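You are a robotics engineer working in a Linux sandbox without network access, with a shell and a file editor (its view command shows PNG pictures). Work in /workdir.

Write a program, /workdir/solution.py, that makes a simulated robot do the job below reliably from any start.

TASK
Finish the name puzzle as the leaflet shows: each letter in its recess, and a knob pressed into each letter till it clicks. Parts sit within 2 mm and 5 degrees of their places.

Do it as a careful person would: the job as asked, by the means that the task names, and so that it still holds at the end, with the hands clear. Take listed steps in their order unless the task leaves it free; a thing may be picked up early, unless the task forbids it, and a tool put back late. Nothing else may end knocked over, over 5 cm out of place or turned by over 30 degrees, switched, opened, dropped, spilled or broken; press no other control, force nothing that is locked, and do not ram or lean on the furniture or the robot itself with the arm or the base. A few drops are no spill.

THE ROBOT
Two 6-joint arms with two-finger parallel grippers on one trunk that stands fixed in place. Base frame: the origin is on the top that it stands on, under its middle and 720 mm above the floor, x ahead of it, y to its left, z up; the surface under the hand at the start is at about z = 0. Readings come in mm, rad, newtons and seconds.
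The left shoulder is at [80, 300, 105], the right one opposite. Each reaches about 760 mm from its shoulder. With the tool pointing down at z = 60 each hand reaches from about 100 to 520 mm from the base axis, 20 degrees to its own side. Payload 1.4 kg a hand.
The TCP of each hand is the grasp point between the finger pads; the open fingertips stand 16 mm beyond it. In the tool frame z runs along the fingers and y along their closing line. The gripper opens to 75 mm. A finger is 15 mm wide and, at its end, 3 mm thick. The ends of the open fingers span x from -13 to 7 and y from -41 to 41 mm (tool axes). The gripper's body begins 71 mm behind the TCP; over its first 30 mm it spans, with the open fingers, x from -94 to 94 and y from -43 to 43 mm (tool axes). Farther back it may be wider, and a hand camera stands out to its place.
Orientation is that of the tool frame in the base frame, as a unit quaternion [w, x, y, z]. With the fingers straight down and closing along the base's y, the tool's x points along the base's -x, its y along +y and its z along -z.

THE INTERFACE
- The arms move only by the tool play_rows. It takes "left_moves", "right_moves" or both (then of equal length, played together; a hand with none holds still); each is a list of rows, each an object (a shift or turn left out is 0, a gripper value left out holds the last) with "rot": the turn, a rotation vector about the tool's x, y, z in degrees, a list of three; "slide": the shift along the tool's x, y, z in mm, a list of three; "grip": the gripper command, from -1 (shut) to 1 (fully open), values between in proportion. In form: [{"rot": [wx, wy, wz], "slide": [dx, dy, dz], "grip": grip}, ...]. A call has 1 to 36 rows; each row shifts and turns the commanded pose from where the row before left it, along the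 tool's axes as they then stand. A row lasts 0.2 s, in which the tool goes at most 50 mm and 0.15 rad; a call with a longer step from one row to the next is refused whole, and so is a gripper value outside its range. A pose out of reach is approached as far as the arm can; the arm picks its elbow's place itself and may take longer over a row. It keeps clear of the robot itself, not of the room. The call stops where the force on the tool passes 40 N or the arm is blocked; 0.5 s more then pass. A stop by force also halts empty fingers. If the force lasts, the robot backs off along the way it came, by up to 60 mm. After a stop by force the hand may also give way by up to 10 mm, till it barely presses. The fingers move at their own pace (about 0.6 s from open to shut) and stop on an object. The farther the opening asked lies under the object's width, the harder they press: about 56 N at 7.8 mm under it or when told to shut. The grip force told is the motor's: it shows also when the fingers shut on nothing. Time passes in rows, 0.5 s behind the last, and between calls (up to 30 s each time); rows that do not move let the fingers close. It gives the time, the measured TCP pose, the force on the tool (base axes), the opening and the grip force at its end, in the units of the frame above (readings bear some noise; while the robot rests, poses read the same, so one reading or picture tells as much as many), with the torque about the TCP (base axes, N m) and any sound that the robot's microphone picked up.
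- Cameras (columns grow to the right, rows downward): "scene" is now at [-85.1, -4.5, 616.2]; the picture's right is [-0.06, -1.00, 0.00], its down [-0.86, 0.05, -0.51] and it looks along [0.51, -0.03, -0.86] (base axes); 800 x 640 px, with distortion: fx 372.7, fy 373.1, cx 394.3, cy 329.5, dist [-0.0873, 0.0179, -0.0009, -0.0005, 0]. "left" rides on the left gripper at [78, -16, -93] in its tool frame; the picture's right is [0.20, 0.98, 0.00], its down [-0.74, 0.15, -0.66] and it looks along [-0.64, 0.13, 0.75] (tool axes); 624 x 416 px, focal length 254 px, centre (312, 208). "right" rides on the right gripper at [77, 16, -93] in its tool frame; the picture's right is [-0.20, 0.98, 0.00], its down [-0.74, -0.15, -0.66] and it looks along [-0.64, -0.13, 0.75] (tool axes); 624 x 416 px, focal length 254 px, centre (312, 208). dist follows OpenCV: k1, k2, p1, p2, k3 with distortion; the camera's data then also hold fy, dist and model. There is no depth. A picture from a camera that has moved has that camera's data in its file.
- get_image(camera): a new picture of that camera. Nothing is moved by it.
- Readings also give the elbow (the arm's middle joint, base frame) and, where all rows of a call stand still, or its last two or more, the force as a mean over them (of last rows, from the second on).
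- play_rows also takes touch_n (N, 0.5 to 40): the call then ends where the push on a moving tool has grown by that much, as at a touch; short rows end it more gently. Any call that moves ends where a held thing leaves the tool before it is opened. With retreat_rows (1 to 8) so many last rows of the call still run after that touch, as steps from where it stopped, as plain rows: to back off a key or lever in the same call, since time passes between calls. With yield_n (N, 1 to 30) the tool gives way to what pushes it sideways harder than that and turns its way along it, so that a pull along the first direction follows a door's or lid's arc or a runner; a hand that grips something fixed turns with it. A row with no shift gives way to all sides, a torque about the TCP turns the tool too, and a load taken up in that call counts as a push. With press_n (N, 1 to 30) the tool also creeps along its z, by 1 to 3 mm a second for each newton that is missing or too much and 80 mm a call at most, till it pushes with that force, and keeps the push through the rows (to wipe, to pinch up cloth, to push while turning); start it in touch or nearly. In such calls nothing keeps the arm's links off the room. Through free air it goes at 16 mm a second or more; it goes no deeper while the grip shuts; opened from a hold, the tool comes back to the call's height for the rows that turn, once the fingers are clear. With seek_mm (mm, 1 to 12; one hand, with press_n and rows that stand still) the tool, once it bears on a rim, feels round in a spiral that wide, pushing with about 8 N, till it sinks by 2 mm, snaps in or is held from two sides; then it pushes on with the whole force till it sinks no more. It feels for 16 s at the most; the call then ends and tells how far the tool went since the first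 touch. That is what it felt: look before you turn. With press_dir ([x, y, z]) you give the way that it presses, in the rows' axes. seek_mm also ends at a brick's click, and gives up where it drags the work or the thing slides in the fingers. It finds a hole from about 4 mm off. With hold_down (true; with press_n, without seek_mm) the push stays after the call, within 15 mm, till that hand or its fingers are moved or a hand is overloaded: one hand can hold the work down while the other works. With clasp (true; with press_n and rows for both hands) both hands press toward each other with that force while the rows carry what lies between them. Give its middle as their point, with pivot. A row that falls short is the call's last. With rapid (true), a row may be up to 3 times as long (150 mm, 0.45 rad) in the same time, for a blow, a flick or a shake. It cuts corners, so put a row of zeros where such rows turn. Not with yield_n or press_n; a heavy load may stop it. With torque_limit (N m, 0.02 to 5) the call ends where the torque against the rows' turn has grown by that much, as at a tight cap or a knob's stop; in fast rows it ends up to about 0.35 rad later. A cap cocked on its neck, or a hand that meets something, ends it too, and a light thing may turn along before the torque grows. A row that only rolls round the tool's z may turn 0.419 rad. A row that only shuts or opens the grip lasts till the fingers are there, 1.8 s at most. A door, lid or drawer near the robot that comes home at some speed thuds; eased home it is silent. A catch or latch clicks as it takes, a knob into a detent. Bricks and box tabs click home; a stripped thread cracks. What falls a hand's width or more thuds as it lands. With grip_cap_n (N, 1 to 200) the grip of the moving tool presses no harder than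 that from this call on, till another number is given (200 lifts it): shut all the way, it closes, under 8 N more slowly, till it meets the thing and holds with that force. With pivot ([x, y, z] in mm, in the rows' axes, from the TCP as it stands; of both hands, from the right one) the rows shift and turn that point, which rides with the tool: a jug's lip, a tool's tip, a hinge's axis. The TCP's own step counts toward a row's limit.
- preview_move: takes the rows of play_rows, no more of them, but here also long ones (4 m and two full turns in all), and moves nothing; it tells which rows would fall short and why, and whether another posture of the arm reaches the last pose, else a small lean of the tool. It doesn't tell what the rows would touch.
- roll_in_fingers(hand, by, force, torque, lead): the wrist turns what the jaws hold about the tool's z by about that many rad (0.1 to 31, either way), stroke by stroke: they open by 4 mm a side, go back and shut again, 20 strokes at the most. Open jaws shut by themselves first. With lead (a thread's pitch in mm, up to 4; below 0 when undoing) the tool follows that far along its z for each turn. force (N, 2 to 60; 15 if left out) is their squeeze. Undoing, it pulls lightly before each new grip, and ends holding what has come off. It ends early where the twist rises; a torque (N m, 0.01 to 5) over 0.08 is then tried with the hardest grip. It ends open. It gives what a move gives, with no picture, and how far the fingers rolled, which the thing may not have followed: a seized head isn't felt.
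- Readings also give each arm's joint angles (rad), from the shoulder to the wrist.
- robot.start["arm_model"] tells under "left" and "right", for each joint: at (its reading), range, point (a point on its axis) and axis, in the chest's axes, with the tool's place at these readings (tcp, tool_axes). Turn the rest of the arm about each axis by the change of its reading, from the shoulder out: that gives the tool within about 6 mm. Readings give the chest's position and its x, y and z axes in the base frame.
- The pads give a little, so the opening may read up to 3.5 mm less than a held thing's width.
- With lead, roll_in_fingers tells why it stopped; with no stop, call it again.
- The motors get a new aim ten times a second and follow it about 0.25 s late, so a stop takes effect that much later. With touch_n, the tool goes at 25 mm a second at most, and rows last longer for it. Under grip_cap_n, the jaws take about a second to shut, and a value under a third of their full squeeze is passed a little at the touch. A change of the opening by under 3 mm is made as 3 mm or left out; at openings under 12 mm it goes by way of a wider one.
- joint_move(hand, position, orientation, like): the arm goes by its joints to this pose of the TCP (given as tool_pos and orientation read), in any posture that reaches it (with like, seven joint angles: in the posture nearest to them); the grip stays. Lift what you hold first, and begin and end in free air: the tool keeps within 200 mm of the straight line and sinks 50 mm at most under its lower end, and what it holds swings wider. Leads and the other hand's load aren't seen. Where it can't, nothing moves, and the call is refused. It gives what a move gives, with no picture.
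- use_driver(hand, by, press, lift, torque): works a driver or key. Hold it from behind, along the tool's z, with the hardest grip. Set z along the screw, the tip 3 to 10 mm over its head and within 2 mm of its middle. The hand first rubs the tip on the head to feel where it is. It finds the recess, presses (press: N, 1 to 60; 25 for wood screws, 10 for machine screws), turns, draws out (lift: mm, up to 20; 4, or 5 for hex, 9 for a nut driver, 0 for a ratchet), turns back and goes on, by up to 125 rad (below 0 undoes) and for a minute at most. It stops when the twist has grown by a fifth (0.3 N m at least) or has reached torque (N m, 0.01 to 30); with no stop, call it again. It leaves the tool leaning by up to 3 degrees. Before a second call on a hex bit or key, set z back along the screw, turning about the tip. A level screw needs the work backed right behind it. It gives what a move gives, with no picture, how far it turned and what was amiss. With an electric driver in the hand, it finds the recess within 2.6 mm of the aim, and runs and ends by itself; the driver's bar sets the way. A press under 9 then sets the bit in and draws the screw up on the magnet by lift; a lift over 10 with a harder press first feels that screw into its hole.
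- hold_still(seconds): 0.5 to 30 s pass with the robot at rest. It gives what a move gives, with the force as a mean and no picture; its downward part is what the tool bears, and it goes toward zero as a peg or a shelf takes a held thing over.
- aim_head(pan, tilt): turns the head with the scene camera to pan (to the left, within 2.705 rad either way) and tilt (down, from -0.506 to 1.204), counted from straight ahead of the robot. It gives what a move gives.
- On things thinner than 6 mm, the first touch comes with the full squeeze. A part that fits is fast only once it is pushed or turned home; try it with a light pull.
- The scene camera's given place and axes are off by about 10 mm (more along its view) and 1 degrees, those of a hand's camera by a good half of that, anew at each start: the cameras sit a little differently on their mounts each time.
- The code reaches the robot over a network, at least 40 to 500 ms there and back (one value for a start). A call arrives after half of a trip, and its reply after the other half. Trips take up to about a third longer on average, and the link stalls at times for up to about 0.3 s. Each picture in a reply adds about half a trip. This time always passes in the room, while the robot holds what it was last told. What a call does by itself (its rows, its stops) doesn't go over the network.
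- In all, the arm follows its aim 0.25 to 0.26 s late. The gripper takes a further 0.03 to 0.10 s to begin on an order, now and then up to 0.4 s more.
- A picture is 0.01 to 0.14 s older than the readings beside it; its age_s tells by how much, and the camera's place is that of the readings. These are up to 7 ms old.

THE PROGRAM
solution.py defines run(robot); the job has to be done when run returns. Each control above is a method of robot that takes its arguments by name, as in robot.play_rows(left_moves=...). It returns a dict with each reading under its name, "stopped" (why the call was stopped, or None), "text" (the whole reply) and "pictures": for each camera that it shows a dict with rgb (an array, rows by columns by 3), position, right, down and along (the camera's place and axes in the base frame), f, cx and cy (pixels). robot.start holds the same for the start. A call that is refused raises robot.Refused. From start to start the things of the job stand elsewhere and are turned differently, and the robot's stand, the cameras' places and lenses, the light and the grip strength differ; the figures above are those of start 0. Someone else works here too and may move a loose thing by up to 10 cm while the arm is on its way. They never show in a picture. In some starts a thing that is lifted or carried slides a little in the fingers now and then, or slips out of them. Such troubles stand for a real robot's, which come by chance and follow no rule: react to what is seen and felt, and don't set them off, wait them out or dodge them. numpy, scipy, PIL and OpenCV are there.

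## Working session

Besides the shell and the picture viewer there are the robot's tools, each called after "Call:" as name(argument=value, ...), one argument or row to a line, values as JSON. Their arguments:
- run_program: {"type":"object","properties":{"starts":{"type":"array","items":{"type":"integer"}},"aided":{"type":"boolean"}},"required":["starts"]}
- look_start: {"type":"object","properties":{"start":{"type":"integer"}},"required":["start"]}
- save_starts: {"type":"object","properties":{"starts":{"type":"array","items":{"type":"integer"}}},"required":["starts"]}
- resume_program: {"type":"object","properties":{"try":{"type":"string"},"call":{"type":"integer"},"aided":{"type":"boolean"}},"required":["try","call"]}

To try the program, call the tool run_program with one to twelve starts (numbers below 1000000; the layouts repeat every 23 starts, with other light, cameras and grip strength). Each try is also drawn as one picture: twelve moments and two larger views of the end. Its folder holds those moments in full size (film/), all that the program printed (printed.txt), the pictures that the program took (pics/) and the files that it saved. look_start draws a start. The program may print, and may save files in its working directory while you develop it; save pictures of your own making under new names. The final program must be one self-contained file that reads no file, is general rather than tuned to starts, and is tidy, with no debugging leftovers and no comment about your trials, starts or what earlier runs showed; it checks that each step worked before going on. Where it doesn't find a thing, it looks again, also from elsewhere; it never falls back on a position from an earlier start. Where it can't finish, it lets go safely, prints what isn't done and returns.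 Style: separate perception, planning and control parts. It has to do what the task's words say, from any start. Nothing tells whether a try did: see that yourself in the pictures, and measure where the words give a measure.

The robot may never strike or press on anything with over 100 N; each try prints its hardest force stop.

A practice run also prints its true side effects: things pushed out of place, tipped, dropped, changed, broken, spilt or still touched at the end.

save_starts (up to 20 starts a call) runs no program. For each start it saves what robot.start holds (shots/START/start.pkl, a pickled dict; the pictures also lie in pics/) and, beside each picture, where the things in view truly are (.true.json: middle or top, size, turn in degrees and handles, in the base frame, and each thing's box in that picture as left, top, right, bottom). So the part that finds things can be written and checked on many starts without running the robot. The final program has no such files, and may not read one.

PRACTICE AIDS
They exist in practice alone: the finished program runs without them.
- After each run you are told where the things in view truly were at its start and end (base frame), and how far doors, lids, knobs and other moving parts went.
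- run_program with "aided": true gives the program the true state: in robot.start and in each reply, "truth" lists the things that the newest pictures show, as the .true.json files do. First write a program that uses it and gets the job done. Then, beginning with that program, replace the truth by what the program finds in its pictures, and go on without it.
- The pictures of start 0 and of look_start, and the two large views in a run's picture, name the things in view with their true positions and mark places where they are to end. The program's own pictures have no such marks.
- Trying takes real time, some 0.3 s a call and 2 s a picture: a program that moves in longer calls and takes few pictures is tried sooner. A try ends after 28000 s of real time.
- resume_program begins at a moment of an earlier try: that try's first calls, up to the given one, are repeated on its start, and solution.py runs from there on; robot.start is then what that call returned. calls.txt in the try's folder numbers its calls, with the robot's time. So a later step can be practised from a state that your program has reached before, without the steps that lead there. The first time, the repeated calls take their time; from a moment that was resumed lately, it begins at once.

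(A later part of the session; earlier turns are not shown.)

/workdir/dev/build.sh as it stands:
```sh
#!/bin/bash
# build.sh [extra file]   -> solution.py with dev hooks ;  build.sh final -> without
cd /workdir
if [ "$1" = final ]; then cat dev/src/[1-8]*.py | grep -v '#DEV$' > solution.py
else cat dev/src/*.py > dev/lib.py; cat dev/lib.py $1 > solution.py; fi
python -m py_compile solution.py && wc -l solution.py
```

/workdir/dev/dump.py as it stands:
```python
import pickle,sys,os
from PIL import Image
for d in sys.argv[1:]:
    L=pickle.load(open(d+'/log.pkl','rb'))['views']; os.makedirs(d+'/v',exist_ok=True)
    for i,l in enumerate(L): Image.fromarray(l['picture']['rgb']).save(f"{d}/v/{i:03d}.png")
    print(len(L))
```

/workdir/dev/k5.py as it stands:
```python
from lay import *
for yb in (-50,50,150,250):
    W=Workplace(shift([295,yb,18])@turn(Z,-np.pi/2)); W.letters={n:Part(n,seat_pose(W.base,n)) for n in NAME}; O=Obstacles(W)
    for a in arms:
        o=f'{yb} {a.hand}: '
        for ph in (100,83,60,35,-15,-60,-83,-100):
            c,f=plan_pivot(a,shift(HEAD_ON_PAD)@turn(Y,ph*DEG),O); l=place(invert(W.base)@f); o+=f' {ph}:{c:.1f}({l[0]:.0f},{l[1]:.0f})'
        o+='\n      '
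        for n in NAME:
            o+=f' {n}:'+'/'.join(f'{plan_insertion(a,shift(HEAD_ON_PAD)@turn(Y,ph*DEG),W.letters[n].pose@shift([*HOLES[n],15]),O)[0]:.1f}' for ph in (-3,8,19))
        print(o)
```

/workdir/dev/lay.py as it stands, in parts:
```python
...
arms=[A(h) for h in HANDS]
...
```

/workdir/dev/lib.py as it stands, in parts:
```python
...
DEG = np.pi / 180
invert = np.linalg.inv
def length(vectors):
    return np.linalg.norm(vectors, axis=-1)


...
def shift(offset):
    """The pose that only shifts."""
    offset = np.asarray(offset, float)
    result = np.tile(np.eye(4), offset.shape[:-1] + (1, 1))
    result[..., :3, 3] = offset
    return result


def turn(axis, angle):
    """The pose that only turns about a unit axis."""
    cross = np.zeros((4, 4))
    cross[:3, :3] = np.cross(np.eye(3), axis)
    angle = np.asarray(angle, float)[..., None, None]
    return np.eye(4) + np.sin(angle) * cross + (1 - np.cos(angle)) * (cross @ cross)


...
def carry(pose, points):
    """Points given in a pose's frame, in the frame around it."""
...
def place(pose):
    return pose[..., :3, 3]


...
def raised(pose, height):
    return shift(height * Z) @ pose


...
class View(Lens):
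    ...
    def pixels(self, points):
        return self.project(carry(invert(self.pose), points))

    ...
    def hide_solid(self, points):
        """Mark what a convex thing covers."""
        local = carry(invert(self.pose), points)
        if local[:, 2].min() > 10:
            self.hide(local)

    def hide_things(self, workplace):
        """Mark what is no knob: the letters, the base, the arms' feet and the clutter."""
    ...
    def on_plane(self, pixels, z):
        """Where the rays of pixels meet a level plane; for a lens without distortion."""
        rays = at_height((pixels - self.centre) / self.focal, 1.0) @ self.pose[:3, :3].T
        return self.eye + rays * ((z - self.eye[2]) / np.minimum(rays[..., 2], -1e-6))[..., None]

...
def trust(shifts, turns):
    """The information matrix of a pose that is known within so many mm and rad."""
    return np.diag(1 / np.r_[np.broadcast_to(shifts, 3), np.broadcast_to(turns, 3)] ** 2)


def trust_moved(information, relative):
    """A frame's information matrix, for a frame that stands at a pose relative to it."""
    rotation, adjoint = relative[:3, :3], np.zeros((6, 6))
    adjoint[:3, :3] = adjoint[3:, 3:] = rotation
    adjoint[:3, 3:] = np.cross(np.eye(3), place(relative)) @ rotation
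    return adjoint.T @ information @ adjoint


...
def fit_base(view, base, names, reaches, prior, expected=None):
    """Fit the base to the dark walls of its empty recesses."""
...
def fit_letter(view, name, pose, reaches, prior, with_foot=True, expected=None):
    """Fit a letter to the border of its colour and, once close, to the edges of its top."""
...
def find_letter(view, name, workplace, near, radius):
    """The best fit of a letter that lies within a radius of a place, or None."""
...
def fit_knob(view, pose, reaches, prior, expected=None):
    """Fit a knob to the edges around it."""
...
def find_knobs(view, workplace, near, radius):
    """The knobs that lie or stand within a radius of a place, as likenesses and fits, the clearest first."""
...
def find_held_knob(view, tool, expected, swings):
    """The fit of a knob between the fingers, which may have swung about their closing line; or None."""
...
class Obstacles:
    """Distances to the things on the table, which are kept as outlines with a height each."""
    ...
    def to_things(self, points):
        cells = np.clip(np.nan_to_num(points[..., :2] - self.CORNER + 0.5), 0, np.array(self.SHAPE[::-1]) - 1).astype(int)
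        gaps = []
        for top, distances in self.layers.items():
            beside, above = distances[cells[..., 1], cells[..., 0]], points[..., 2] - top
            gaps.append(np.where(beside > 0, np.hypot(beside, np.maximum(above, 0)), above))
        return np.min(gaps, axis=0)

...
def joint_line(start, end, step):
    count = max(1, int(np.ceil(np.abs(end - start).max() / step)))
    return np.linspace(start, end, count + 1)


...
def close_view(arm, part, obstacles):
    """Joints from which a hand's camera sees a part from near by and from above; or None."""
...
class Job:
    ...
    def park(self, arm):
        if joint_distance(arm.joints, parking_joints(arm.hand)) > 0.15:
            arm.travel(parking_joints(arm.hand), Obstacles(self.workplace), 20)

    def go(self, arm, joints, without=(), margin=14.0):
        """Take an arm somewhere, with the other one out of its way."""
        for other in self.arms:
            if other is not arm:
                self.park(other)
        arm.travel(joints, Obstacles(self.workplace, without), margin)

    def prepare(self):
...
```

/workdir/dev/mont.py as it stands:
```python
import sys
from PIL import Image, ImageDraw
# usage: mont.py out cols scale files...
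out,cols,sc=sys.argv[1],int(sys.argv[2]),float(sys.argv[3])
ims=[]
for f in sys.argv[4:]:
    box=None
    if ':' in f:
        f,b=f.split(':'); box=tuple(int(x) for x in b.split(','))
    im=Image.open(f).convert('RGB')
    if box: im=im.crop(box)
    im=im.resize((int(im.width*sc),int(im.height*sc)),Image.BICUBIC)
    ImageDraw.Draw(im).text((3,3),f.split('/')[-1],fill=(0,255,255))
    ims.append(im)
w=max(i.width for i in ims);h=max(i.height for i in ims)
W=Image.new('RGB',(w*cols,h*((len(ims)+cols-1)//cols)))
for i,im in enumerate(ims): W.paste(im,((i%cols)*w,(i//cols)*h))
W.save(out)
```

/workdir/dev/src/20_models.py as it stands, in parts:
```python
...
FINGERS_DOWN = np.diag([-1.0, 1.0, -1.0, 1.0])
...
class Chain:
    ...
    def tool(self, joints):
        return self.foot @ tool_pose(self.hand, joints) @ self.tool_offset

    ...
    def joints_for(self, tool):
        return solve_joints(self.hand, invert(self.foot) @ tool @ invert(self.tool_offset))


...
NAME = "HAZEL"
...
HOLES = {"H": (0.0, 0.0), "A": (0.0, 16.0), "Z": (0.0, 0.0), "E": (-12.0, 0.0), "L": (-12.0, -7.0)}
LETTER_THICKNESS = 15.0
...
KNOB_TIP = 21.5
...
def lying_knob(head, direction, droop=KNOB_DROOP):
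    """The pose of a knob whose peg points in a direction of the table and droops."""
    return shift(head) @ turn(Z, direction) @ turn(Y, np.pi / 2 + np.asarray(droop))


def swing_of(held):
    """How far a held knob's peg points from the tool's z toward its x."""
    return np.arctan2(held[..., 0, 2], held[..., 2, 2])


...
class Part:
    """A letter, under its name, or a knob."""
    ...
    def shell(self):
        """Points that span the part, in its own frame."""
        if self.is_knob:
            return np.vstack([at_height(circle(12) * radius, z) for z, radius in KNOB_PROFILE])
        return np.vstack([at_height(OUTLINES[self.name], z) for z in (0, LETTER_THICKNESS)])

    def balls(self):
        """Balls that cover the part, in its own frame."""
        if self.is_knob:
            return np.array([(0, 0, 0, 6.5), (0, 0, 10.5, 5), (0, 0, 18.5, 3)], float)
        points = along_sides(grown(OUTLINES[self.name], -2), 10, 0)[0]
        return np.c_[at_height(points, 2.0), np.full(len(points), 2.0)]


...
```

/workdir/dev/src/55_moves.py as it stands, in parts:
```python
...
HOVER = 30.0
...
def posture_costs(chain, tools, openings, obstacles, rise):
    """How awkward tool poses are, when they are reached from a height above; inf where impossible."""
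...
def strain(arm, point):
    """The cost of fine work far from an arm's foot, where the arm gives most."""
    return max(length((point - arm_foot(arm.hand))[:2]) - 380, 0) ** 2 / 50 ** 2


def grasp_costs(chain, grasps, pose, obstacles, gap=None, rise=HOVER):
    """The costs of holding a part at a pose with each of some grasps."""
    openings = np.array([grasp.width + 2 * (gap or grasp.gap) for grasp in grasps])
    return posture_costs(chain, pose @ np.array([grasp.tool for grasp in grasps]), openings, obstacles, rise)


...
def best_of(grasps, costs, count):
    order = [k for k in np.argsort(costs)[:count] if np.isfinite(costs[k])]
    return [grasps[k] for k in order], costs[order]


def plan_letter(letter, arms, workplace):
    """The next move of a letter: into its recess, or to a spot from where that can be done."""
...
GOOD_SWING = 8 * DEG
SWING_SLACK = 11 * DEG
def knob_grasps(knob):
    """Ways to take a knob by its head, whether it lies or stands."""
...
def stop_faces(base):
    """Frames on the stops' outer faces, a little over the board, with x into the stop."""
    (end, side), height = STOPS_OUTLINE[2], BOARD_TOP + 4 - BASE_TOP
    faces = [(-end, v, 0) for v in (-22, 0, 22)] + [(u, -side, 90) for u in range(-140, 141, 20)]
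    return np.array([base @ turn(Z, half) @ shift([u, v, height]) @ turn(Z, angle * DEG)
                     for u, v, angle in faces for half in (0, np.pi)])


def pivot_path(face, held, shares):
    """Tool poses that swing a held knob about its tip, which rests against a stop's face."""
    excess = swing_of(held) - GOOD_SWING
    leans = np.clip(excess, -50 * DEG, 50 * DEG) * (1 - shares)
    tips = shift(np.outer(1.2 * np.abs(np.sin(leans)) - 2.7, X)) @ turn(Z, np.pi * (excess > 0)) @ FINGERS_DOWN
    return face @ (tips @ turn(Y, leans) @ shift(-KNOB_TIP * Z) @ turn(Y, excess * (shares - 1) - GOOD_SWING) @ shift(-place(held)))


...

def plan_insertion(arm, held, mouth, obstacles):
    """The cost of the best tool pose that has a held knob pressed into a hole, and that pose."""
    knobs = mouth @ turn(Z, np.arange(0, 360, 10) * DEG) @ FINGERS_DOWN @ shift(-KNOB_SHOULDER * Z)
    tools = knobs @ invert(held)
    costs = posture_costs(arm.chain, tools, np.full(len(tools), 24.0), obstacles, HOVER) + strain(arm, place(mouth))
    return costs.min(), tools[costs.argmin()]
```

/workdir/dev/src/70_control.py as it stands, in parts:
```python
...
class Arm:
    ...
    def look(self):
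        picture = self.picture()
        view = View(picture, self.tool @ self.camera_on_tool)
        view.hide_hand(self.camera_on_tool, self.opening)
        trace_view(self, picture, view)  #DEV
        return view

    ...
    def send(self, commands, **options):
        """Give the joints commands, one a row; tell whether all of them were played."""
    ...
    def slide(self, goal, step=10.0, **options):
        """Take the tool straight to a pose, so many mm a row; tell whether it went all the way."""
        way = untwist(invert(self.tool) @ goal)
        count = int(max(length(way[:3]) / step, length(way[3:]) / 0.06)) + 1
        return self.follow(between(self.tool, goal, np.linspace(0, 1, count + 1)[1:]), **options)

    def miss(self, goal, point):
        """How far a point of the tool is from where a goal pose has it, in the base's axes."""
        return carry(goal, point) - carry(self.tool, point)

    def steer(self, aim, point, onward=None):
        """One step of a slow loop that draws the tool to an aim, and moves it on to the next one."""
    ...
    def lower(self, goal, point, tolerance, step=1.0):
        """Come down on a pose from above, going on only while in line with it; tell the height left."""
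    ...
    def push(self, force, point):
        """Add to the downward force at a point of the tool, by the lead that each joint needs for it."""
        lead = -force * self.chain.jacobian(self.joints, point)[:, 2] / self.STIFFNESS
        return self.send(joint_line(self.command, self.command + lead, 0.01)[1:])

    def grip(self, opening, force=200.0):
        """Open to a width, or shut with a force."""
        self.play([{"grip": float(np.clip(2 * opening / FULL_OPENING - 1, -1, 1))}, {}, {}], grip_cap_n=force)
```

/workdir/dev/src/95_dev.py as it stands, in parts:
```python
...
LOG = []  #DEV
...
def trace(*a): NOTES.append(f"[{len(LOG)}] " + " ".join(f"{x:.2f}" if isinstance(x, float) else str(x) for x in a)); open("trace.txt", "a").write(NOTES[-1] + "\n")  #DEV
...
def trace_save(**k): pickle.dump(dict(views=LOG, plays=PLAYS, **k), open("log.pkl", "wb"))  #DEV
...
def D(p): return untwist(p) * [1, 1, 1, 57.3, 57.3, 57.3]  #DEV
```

```bash
cd /workdir; python - <<'EOF'
p='dev/src/55_moves.py'; s=open(p).read()
a=s.index('def pivot_path'); b=s.index('def plan_insertion')
s=s[:a]+'''def pivot_path(face, held, lean, shares):
    """Tool poses that swing a held knob upright about its tip, from a lean toward a face's x."""
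    excess = swing_of(held) - GOOD_SWING
    leans = np.clip(excess, -lean, lean) * (1 - shares)
    tips = shift(np.outer(1.2 * np.abs(np.sin(leans)) - 2.7, X)) @ turn(Z, np.pi * (excess > 0)) @ FINGERS_DOWN
    return face @ (tips @ turn(Y, leans) @ shift(-KNOB_TIP * Z) @ turn(Y, excess * (shares - 1) - GOOD_SWING) @ shift(-place(held)))


def plan_pivot(arm, held, obstacles):
    """The best way to swing a held knob: its cost, the face, and the lean to begin with."""
    best = (np.inf, None, None)
    faces = stop_faces(obstacles.workplace.base)
    faces = faces[obstacles.to_things(carry(faces, [(-16, 0, -3), (-28, 0, -3)])).min(axis=1) > 12]
    strains = np.array([strain(arm, spot) / 2 for spot in place(faces)])
    for lean, skew in itertools.product(np.array([46, 53, 60, 66]) * DEG, np.array([0, -25, 25]) * DEG):
        tools = pivot_path((faces @ turn(Z, skew))[:, None], held, lean, np.array([0, 0.5, 1])).reshape(-1, 4, 4)
        costs = posture_costs(arm.chain, tools, np.full(len(tools), 13.0), obstacles, 14).reshape(-1, 3).mean(axis=1)
        costs += strains + abs(skew) + ((lean - 46 * DEG) / (13 * DEG)) ** 2
        if costs.min(initial=np.inf) < best[0]:
            best = (costs.min(), faces[costs.argmin()] @ turn(Z, skew), lean)
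    return best


'''+s[b:]
open(p,'w').write(s)
EOF
sed -i 's/c,f=plan_pivot(a,shift(HEAD_ON_PAD)@turn(Y,ph\*DEG),O); l=place(invert(W.base)@f); o+=f. {ph}:{c:.1f}({l\[0\]:.0f},{l\[1\]:.0f})./c,f,ln=plan_pivot(a,shift(HEAD_ON_PAD)@turn(Y,ph*DEG),O); l=place(invert(W.base)@f) if ln else [0,0]; o+=f" {ph}:{c:.1f}({l[0]:.0f},{l[1]:.0f},{(ln or 0)*57.3:.0f})"/; s/(100,83,60,35,-15,-60,-83,-100)/(100,83,70,60,-60,-70,-83,-100)/; s/for n in NAME:$/for n in "":/' dev/k5.py; dev/build.sh; time python dev/k5.py | grep -v '^ *$'
cat > dev/e8.py <<'EOF'
class J(Job):
    def inspect(self, arm, letter):
        arm.grip(75)
        self.go(arm, close_view(arm, letter, Obstacles(self.workplace)))
        fit = find_letter(arm.look(), letter.name, self.workplace, place(letter.pose), 120)
        trace('inspect', letter.name, fit and (D(invert(letter.pose)@fit.pose), fit.support, fit.count))
        letter.pose = fit.pose
    def in_hand(self, arm, letter, held):
        view = arm.look()
        fit = fit_letter(view, letter.name, arm.tool @ held, (7, 5, 3, 2, 2), trust_moved(trust((3, 0.6, 2), (0.01, 0.06, 0.01)), held))
        trace('in hand', D(held @ invert(arm.tool @ held) @ fit.pose @ invert(held)), D(invert(arm.tool @ held) @ fit.pose), fit.support, fit.count, arm.opening)
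        letter.pose = fit.pose
        return invert(arm.tool) @ fit.pose, view
    def base_in(self, view, base):
        for part in self.workplace.parts: view.hide_solid(carry(part.pose, part.shell()))
        fit = fit_base(view, base, [n for n in NAME if not (n in self.workplace.letters and self.workplace.letters[n].done)], (4, 3, 2, 2), trust(1.2, 0.004))
        trace('base', D(invert(base) @ fit.pose), fit.support, fit.count)
        return fit.pose
    def letter(self, letter):
        W = self.workplace
        arm = plan_letter(letter, self.arms, W)[0].arm
        self.inspect(arm, letter)
        move = plan_letter(letter, self.arms, W)[0]; arm, grasp = move.arm, move.grasp
        trace('move', letter.name, arm.hand, move.final, move.cost, grasp.width, np.arcsin(grasp.tool[2,0])/DEG)
        arm.grip(grasp.width + 2 * grasp.gap)
        self.go(arm, arm.chain.joints_for(raised(letter.pose @ grasp.tool, HOVER)))
        fit = fit_letter(arm.look(), letter.name, letter.pose, (8, 5, 3, 2, 2), trust((4, 4, 1.5), (0.02, 0.02, 0.05)))
        trace('hover', D(invert(letter.pose) @ fit.pose), fit.support, fit.count, place(fit.pose))
        letter.pose = fit.pose
        goal = letter.pose @ grasp.tool
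        arm.slide(raised(goal, 13)); arm.lower(goal, 16 * Z, 1.2, 3.0)
        arm.grip(0, 30); trace('grip', arm.opening, grasp.width, D(invert(goal) @ arm.tool))
        held = invert(grasp.tool); held[:3, 3] += place(invert(arm.tool) @ goal) * [1, 0, 1]
        arm.slide(raised(arm.tool, HOVER))
        held, _ = self.in_hand(arm, letter, held)
        arm.load = np.c_[carry(held, letter.balls()[:, :3]), letter.balls()[:, 3]]
        self.go(arm, arm.chain.joints_for(raised(move.goal @ invert(held), 45 if move.final else HOVER)), [letter])
        held, view = self.in_hand(arm, letter, held)
        if move.final:
            seat = invert(W.base) @ move.goal
            base = self.base_in(view, W.base)
            goal = base @ seat @ invert(held)
            arm.slide(raised(goal, 16))
            arm.lower(raised(goal, 7), place(held), 0.5, 1.5)
            held, view = self.in_hand(arm, letter, held)
            base = self.base_in(view, base)
            goal = base @ seat @ invert(held)
            trace('left', arm.lower(goal, place(held), 0.6, 0.8))
            self.in_hand(arm, letter, held)
            letter.done = True
        else:
            arm.slide(raised(move.goal @ invert(held), 8)); arm.lower(move.goal @ invert(held), place(held), 1.5, 3)
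        letter.pose = move.goal
        arm.grip(grasp.width + 7); arm.load = np.zeros((0, 4))
        trace('open', D(invert(move.goal) @ arm.tool @ held))
        t = raised(arm.tool, HOVER); arm.slide(t); trace('up', D(invert(t) @ arm.tool))
        fit = fit_letter(arm.look(), letter.name, letter.pose, (8, 5, 3, 2, 2), trust((4, 4, 3), (0.05, 0.05, 0.05)))
        trace('result', D(invert(letter.pose) @ fit.pose), fit.support, fit.count)
        if not move.final: letter.pose = fit.pose
    def held_knob(self, arm, held, swings):
        view = arm.look(); fit = find_held_knob(view, arm.tool, held, swings); h = invert(arm.tool) @ fit.pose
        trace('held knob', place(h), swing_of(h) / DEG, h[1, 2] / DEG, fit.support, fit.count, fit.likeness, arm.opening); LOG[-1]['knob'] = fit.pose
        return shift(place(h)) @ turn(Y, swing_of(h)) @ turn(X, -h[1, 2]), view
    def knob(self, arm, where, letter):
        W = self.workplace; knob = Part('knob', lying_knob(where, 0)); arm.grip(75)
        self.go(arm, close_view(arm, knob, Obstacles(W)))
        view = arm.look(); view.hide_things(W)
        lk, fit = min(find_knobs(view, W, where, 100), key=lambda p: length(place(p[1].pose) - where) - 100 * p[0]); knob.pose = fit.pose; LOG[-1]['knob'] = fit.pose
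        trace('knob', lk, place(fit.pose), fit.pose[:3, 2], fit.support)
        axis = fit.pose[:3, 2]; knob.pose = lying_knob(view.on_plane(view.pixels(place(fit.pose)), 12.5), np.arctan2(axis[1], axis[0]))
        O = Obstacles(W); grasps = knob_grasps(knob)
        costs = np.array([g.cost for g in grasps]) + grasp_costs(arm.chain, grasps, knob.pose, O)
        grasps, costs = best_of(grasps, costs, 12); plans = [plan_pivot(arm, invert(g.tool), O) for g in grasps]
        k = np.argmin(costs + [p[0] for p in plans]); grasp = grasps[k]
        trace('grasp', swing_of(invert(grasp.tool)) / DEG, costs[k], plans[k][0], plans[k][2] / DEG)
        arm.grip(grasp.width + 2 * grasp.gap)
        self.go(arm, arm.chain.joints_for(raised(knob.pose @ grasp.tool, HOVER)))
        fit = fit_knob(arm.look(), knob.pose, (6, 4, 3, 2, 2), trust((0.7, 3, 3), (0.1, 0.03, 0.01))); LOG[-1]['knob'] = fit.pose
        trace('hover', D(invert(knob.pose) @ fit.pose), fit.support, fit.count); knob.pose = fit.pose
        goal = knob.pose @ grasp.tool
        arm.slide(raised(goal, 13)); arm.lower(goal, 16 * Z, 1.0, 3.0)
        arm.grip(0, 20); trace('grip', arm.opening, D(invert(goal) @ arm.tool))
        held = shift(place(invert(arm.tool) @ knob.pose) * [1, 0, 1]) @ turn(Y, swing_of(invert(grasp.tool))); trace('expected', place(held), swing_of(held) / DEG)
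        arm.slide(raised(arm.tool, HOVER))
        held, _ = self.held_knob(arm, held, np.arange(-16, 17, 8) * DEG)
        for attempt in range(3):
            if abs(swing_of(held) - GOOD_SWING) < SWING_SLACK: break
            cost, face, lean = plan_pivot(arm, held, O); trace('pivot', cost, place(invert(W.base) @ face), lean / DEG)
            path = pivot_path(face, held, lean, np.linspace(0, 1, 11)); back = shift(-5 * face[:3, 0])
            arm.load = np.c_[carry(held, knob.balls()[:, :3]), knob.balls()[:, 3]]
            self.go(arm, arm.chain.joints_for(raised(back @ path[0], 14)))
            arm.lower(back @ path[0], carry(held, KNOB_TIP * Z), 1.5, 4)
            arm.grip(0, 4); trace('loose', arm.opening, arm.reply[arm.hand + '_grasp_force'])
            path = [back @ path[0], shift(-2 * face[:3, 0]) @ path[0], *path, path[-1], path[-1], path[-1]]
            for i, (a, b) in enumerate(zip(path, path[1:])):
                arm.steer(a, place(held), b); trace('   piv', carry(invert(face), carry(arm.tool, place(held))), face[:3, :3].T @ arm.miss(b, place(held)), D(invert(arm.tool) @ b)[3:])
                if i in (3, 7) and attempt == 0: arm.look()
            arm.grip(0, 50)
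            arm.slide(back @ arm.tool); arm.slide(raised(arm.tool, HOVER))
            held, _ = self.held_knob(arm, held, np.arange(-110, 111, 7) * DEG - swing_of(held))
        mouth = letter.pose @ shift([*HOLES[letter.name], LETTER_THICKNESS])
        cost, goal = plan_insertion(arm, held, mouth, O); trace('insertion', cost)
        self.go(arm, arm.chain.joints_for(raised(goal, HOVER)))
        for h in (0, 1):
            held, view = self.held_knob(arm, held, np.zeros(1)); view.hide_solid(carry(arm.tool @ held, knob.shell()))
            fit = fit_letter(view, letter.name, letter.pose, (5, 3, 2, 2), trust((2, 2, 0.7), (0.005, 0.005, 0.03)), with_foot=False)
            trace('letter', D(invert(letter.pose) @ fit.pose), fit.support, fit.count); LOG[-1]['letter'] = (letter.name, fit.pose)
            tip = carry(held, KNOB_TIP * Z)
            goal = shift(carry(fit.pose, [*HOLES[letter.name], LETTER_THICKNESS]) - carry(goal, tip)) @ goal
            if h == 0: arm.slide(raised(goal, 10)); arm.lower(raised(goal, 2.5), tip, 0.5, 1.5)
        trace('left', arm.lower(raised(goal, -7.85), tip, 0.6, 0.8)); arm.look()
        start = arm.command
        for i in range(9):
            ok = arm.push(3, tip)
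            trace('push', 3 * i + 3, ok, arm.miss(goal, tip), D(invert(arm.tool) @ goal)[3:], arm.reply[arm.hand + '_contact_force'], arm.reply[arm.hand + '_wrist_torque'], {k: v for k, v in arm.reply.items() if not k.startswith(("left", "right", "chest", "head", "text", "pictures", "time"))})
            if not ok: break
        arm.look()
        arm.send(joint_line(arm.command, start, 0.02)[1:]); arm.grip(26); arm.load = np.zeros((0, 4))
        arm.slide(raised(arm.tool, HOVER)); arm.look()
def run(robot):
    job = J(robot)
    try:
        job.prepare(); W = job.workplace
        M = W.base @ invert(shift([295, -50, 18]) @ turn(Z, -np.pi / 2))
        for n in 'HA':
            L = W.letters.get(n)
            while L and not L.done: job.letter(L)
        job.knob(job.arms[1], carry(M, [369, -272, 12]), W.letters['A'])
        job.knob(job.arms[0], carry(M, [199, 86, 12]), W.letters['H'])
        for a in job.arms: job.park(a)
    finally:
        trace_save(base=job.workplace.base)
EOF
dev/build.sh dev/e8.py
```

```text
1634 solution.py
-50 left:  100:2.0(-20,-52,60) 83:0.7(-20,-52,46) 70:0.5(-40,-52,46) 60:0.5(-60,-52,46) -60:0.1(-181,0,46) -70:0.3(-181,-22,46) -83:1.6(-181,0,60) -100:inf(0,0,0)
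-50 right:  100:1.9(181,-22,60) 83:0.6(181,-22,46) 70:0.2(181,0,46) 60:0.1(181,0,46) -60:0.1(181,-22,46) -70:0.3(181,-22,46) -83:1.6(181,-22,60) -100:inf(0,0,0)
50 left:  100:1.9(-181,-22,60) 83:0.6(-181,-22,46) 70:0.2(-181,0,46) 60:0.1(-181,0,46) -60:0.1(-181,0,46) -70:0.3(-181,0,46) -83:1.6(-181,0,60) -100:inf(0,0,0)
50 right:  100:2.1(80,-52,60) 83:0.7(20,-52,46) 70:0.5(40,-52,46) 60:0.5(60,-52,46) -60:0.1(181,-22,46) -70:0.3(181,-22,46) -83:1.6(181,-22,60) -100:inf(0,0,0)
150 left:  100:1.1(181,-22,53) 83:0.3(181,-22,46) 70:0.0(-181,-22,46) 60:0.0(-181,-22,46) -60:0.1(-181,0,46) -70:0.3(-181,0,46) -83:1.6(-181,0,60) -100:inf(0,0,0)
150 right:  100:1.4(140,-52,53) 83:0.6(140,-52,46) 70:0.5(140,-52,46) 60:0.5(140,-52,46) -60:0.1(140,-52,46) -70:0.5(181,-22,53) -83:1.8(181,-22,60) -100:inf(0,0,0)
250 left:  100:1.1(181,-22,53) 83:0.2(181,-22,46) 70:0.0(181,-22,46) 60:0.0(181,-22,46) -60:0.2(140,-52,46) -70:0.8(140,-52,53) -83:2.2(181,-22,60) -100:inf(0,0,0)
250 right:  100:2.3(140,-52,53) 83:1.6(140,-52,46) 70:1.6(140,-52,46) 60:1.4(140,-52,46) -60:1.0(181,-22,53) -70:2.0(140,-52,53) -83:3.2(140,-52,60) -100:inf(0,0,0)
1766 solution.py
real	0m3.799s
user	0m3.916s
sys	0m0.075s
```

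Call:
run_program(
  starts=[0],
)

```text
start 0: the program crashed; ended at 195 s after 111 calls; force stops 0; side effects: none; picture: runs/016_start0/film.png
truly, at the start (base frame, mm): puzzle letter middle [239.0, -318.0, 14.0], turned -107.0 degrees; puzzle letter middle [197.0, -224.0, 14.0], turned 6.0 degrees; puzzle letter middle [204.0, 209.0, 14.0], turned 36.0 degrees; puzzle letter middle [158.0, -395.0, 14.0], turned 92.0 degrees; puzzle letter middle [331.0, 252.0, 14.0], turned 111.0 degrees; puzzle knob middle [377.0, 301.0, 12.0], turned 41.0 degrees; puzzle knob middle [199.0, 86.0, 12.0], turned -168.0 degrees; puzzle knob middle [306.0, 399.0, 6.0], turned -95.0 degrees; puzzle knob middle [353.0, -477.0, 6.0], turned -57.0 degrees; puzzle knob middle [369.0, -272.0, 12.0], turned -109.0 degrees; name puzzle base middle [295.0, -50.0, 12.0], turned -90.0 degrees; project board middle [275.0, -50.0, 8.0], turned -90.0 degrees; yellow t-shirt middle [140.0, 540.0, 32.0], its own corners (two of the hem, then the upper outer ends) [[144.0, 461.0, 1.0], [141.0, 533.0, 1.0], [244.0, 579.0, 1.0], [65.0, 479.0, 1.0]], the middle of its top edge [165.0, 634.0, 2.0], 21% lying open; leaflet middle [502.0, 41.0, 273.0], turned -89.0 degrees; dish of teal paint middle [710.0, 340.0, 148.0], turned 90.0 degrees; round gift tag middle [715.0, -288.0, 154.0], turned 90.0 degrees
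truly, at the end (base frame, mm): puzzle letter middle [295.0, 78.0, 21.0], turned -90.0 degrees; puzzle letter middle [197.0, -224.0, 14.0], turned 6.0 degrees; puzzle letter middle [204.0, 209.0, 14.0], turned 36.0 degrees; puzzle letter middle [158.0, -395.0, 14.0], turned 92.0 degrees; puzzle letter middle [331.0, 252.0, 14.0], turned 111.0 degrees; puzzle knob middle [377.0, 301.0, 12.0], turned 41.0 degrees; puzzle knob middle [199.0, 86.0, 12.0], turned -168.0 degrees; puzzle knob middle [306.0, 399.0, 6.0], turned -95.0 degrees; puzzle knob middle [353.0, -477.0, 6.0], turned -57.0 degrees; name puzzle base middle [295.0, -50.0, 12.0], turned -90.0 degrees; project board middle [275.0, -50.0, 8.0], turned -90.0 degrees; yellow t-shirt middle [140.0, 540.0, 32.0], its own corners (two of the hem, then the upper outer ends) [[144.0, 461.0, 1.0], [141.0, 533.0, 1.0], [244.0, 579.0, 1.0], [65.0, 479.0, 1.0]], the middle of its top edge [165.0, 634.0, 2.0], 21% lying open; leaflet middle [502.0, 41.0, 273.0], turned -89.0 degrees
Traceback (most recent call last):
  File "solution.py", line 1762, in run
    job.knob(job.arms[1], carry(M, [369, -272, 12]), W.letters['A'])
                                                     ~~~~~~~~~^^^^^
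KeyError: 'A'
```

```bash
cd /workdir; grep -v '^\[[0-9]*\] base 0\|^\[[0-9]\] base' runs/016_start0/trace.txt | cut -c1-170; python dev/dump.py runs/016_start0; cd runs/016_start0/v; python ../../../dev/mont.py ../../../dev/m1.png 3 0.8 000.png 016.png 017.png 018.png 019.png 021.png
```

```text
[1] mount [ 4.92 -8.03 -1.51 -0.21  0.25  0.19]
[8] calibrated [305.33 -52.63  18.  ] -90.31 0.44 [-0.2  0.3 -0.1 -1.2 -0.2 -2.3  0.2  0.7 -0.4 -0.2 -0.5 -0.2  0.2  0.3 -0.2 -0.9 -0.6 -0.2 -0.1 -0.5 -0.1 -0.7  0.2 -0. 
[8] mount [-2.02 -0.06 -0.09 -0.07 -0.05  0.06]
[10] base 1.00 153 [ -5.13 -12.76   3.38  -1.73  -0.49   0.57]
[11] base 1.00 220 [ -6.83 -12.82  -2.74  -1.94   0.01   0.09]
[12] base 1.00 227 [ -6.55 -14.23   1.17  -1.9    0.02   0.22]
[13] base 1.00 238 [ -8.01 -10.18  -1.88  -1.53   0.33   0.11]
[14] base 1.00 196 [-10.74  -7.3   -1.04  -1.46   0.67   0.43]
[15] calibrated [304.28 -51.1   18.  ] -90.06 0.38 [-0.2  0.3 -0.2 -0.9  0.9  0.   0.2  0.3 -0.1 -0.6 -0.4 -0.2  0.3  0.1  0.  -0.2 -0.2 -0.1  0.  -0.1  0.3  0.   0.5 -0.
[15] H [ 248.51 -319.92    4.93] -106.72
[15] Z [212.73 209.73   6.19] -142.23
[15] L [342.76 253.9    4.41] 111.49
[16] inspect H (array([  0.38,  -0.54,   3.09,  -1.57,  -0.98, 179.48]), np.float64(1.0), 132)
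[16] move H right True 4.14 46 -6.00
[17] hover [ 0.57 -0.54 -0.75  0.89 -0.24 -0.05] 0.75 119 [ 248.62 -319.8     7.27]
[17]    lower 11.50 [  0.    -1.21 -11.5 ] [-0.43 -0.12  0.42]
[17]    lower 8.50 [ 0.53 -1.4  -9.5 ] [-0.44 -0.12  0.48]
[17]    lower 5.50 [-0.58  0.03 -7.07] [-0.31  0.14  0.03]
[17]    lower 2.50 [-0.02 -0.07 -4.37] [-0.35  0.15  0.06]
[17]    lower -0.50 [-0.06  0.19 -2.49] [-0.37  0.27  0.07]
[17]    lower -3.00 [1.73 1.13 0.27] [-0.29 -0.04 -0.23]
[17]    lower -3.00 [0.22 1.65 2.96] [-0.29  0.02 -0.34]
[17]    lower -3.00 [0.24 1.24 2.96] [-0.29  0.02 -0.11]
[17]    lower -3.00 [0.66 1.25 3.44] [-0.23 -0.29 -0.15]
[17]    lower -3.00 [0.2  0.5  3.95] [-0.2  -0.18 -0.09]
[17] grip 45.40 46 [ 0.51  0.13  4.07  0.21  0.31 -0.22]
[18] in hand [-0.88 -0.5   1.86 -0.07 -1.99  0.24] [-0.47 -1.77 -1.72 -1.99 -0.09 -0.23] 0.53 61 45.40
[19] in hand [-0.47  0.27  0.17  0.04  0.74  0.01] [ 0.25 -0.2  -0.15  0.74  0.05 -0.02] 0.60 70 45.40
[19] base [ 0.18 -0.22 -0.32 -0.    0.14  0.04] 1.00 170
[19]    lower 7.00 [ 1.07 -1.38 -7.  ] [-0.34 -0.4   0.01]
[19]    lower 7.00 [ 1.85  0.13 -1.64] [-0.6  -0.52  0.05]
[19]    lower 7.00 [ 0.86 -0.05 -2.77] [-0.34 -0.39 -0.17]
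[19]    lower 7.00 [ 0.89  0.1  -2.75] [-0.46 -0.41 -0.18]
[19]    lower 7.00 [ 0.87 -1.47 -4.85] [-0.13  0.11 -0.09]
[19]    lower 7.00 [ 0.1  -1.77 -8.02] [0.05 0.1  0.05]
[19]    lower 7.00 [-0.86 -1.22 -8.49] [ 0.04  0.25 -0.07]
[19]    lower 7.00 [ 0.27  0.06 -7.98] [ 0.    0.23 -0.04]
[19]    lower 5.50 [ 1.25  0.93 -5.79] [-0.29  0.03  0.01]
[19]    lower 5.50 [ 1.25  1.01 -5.75] [-0.32  0.04  0.03]
[19]    lower 5.50 [-0.41  0.99 -5.59] [-0.09 -0.09 -0.15]
[19]    lower 5.50 [-0.56  0.88 -5.71] [ 0.01 -0.02 -0.32]
[19]    lower 5.50 [-1.16  0.83 -5.93] [ 0.05  0.01 -0.16]
[19]    lower 5.50 [-1.26  0.63 -6.94] [-0.03  0.11  0.06]
[19]    lower 5.50 [-2.04  0.98 -7.3 ] [0.1  0.23 0.01]
[19]    lower 5.50 [-0.68 -0.09 -7.1 ] [0.15 0.27 0.16]
[19]    lower 5.50 [-0.48 -0.18 -6.99] [0.15 0.28 0.18]
[19]    lower 5.50 [ 0.02  0.58 -3.72] [0.04 0.21 0.21]
[20] in hand [ 0.26  0.11 -0.1  -0.02 -0.14 -0.08] [ 0.12  0.21  0.09 -0.14 -0.01  0.08] 0.59 68 45.40
[20] base [-0.02  0.48  0.29 -0.03  0.05 -0.01] 1.00 119
[20]    lower 10.49 [  0.28   0.7  -10.49] [-0.01  0.1   0.2 ]
[20]    lower 9.69 [  0.66   0.76 -10.53] [0.02 0.24 0.19]
[20]    lower 8.89 [  0.37   0.54 -10.52] [0.02 0.26 0.2 ]
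[20]    lower 8.09 [  0.31   0.24 -10.65] [ 0.05  0.21 -0.03]
[20]    lower 7.29 [ -0.37  -0.73 -12.1 ] [ 0.14  0.36 -0.03]
[20]    lower 7.29 [ -1.62  -1.59 -12.12] [ 0.56  0.6  -0.07]
[20]    lower 7.29 [-0.22 -0.49 -8.29] [0.15 0.3  0.1 ]
[20]    lower 6.49 [-0.05 -0.94 -8.42] [ 0.22  0.42 -0.01]
[20]    lower 6.49 [ 2.29 -1.57 -7.54] [ 0.15 -0.    0.22]
[20]    lower 6.49 [ 0.82 -0.86 -7.26] [ 0.09 -0.04 -0.03]
[20]    lower 6.49 [ 1.17 -1.2  -7.17] [ 0.09 -0.04  0.  ]
[20]    lower 6.49 [ 0.07 -0.43 -7.19] [ 0.08 -0.04 -0.01]
[20]    lower 5.69 [-0.11  0.26 -5.79] [ 0.13 -0.01 -0.09]
[20]    lower 4.89 [-0.67  1.02 -4.15] [ 0.05 -0.07 -0.14]
[20]    lower 4.89 [-1.18  1.42 -4.03] [-0.05 -0.14 -0.21]
[20]    lower 4.89 [-0.63  1.06 -4.23] [-0.03 -0.14 -0.33]
[20]    lower 4.89 [-0.91  1.1  -4.14] [ 0.08 -0.25 -0.22]
[20]    lower 4.89 [ 0.08  0.45 -4.22] [ 0.02 -0.15 -0.11]
[20]    lower 4.09 [ 0.09  0.35 -4.13] [ 0.03 -0.17 -0.12]
[20]    lower 3.29 [ 0.51  0.21 -4.24] [ 0.03 -0.19  0.01]
[20]    lower 2.49 [ 0.22 -0.17 -4.06] [ 0.05 -0.19  0.01]
[20]    lower 1.69 [ 0.09 -0.49 -3.6 ] [ 0.07 -0.03  0.  ]
[20]    lower 0.89 [-0.23 -0.73 -2.85] [ 0.19 -0.09  0.01]
[20]    lower 0.89 [ 0.29 -0.86 -0.85] [ 0.24 -0.06 -0.  ]
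[20]    lower 0.89 [ 0.51 -0.8  -0.43] [-0.01  0.11  0.14]
[20]    lower 0.89 [ 0.83 -1.11 -0.52] [-0.01  0.11  0.18]
[20]    lower 0.89 [-0.24 -0.46 -1.04] [-0.02  0.11  0.06]
[20] left 0.83
[21] in hand [-0.55 -0.19  0.17 -0.5   0.01 -0.22] [ 0.01 -0.56 -0.13  0.01 -0.48  0.26] 0.62 76 45.40
[21] open [ 0.23 -0.5   1.12 -0.09 -0.16  0.1 ]
[21] up [-0.87  0.33  1.83 -0.06 -0.31 -0.06]
[22] result [ 0.17  0.25 -0.81  0.13 -0.72  0.52] 0.65 104
22
```

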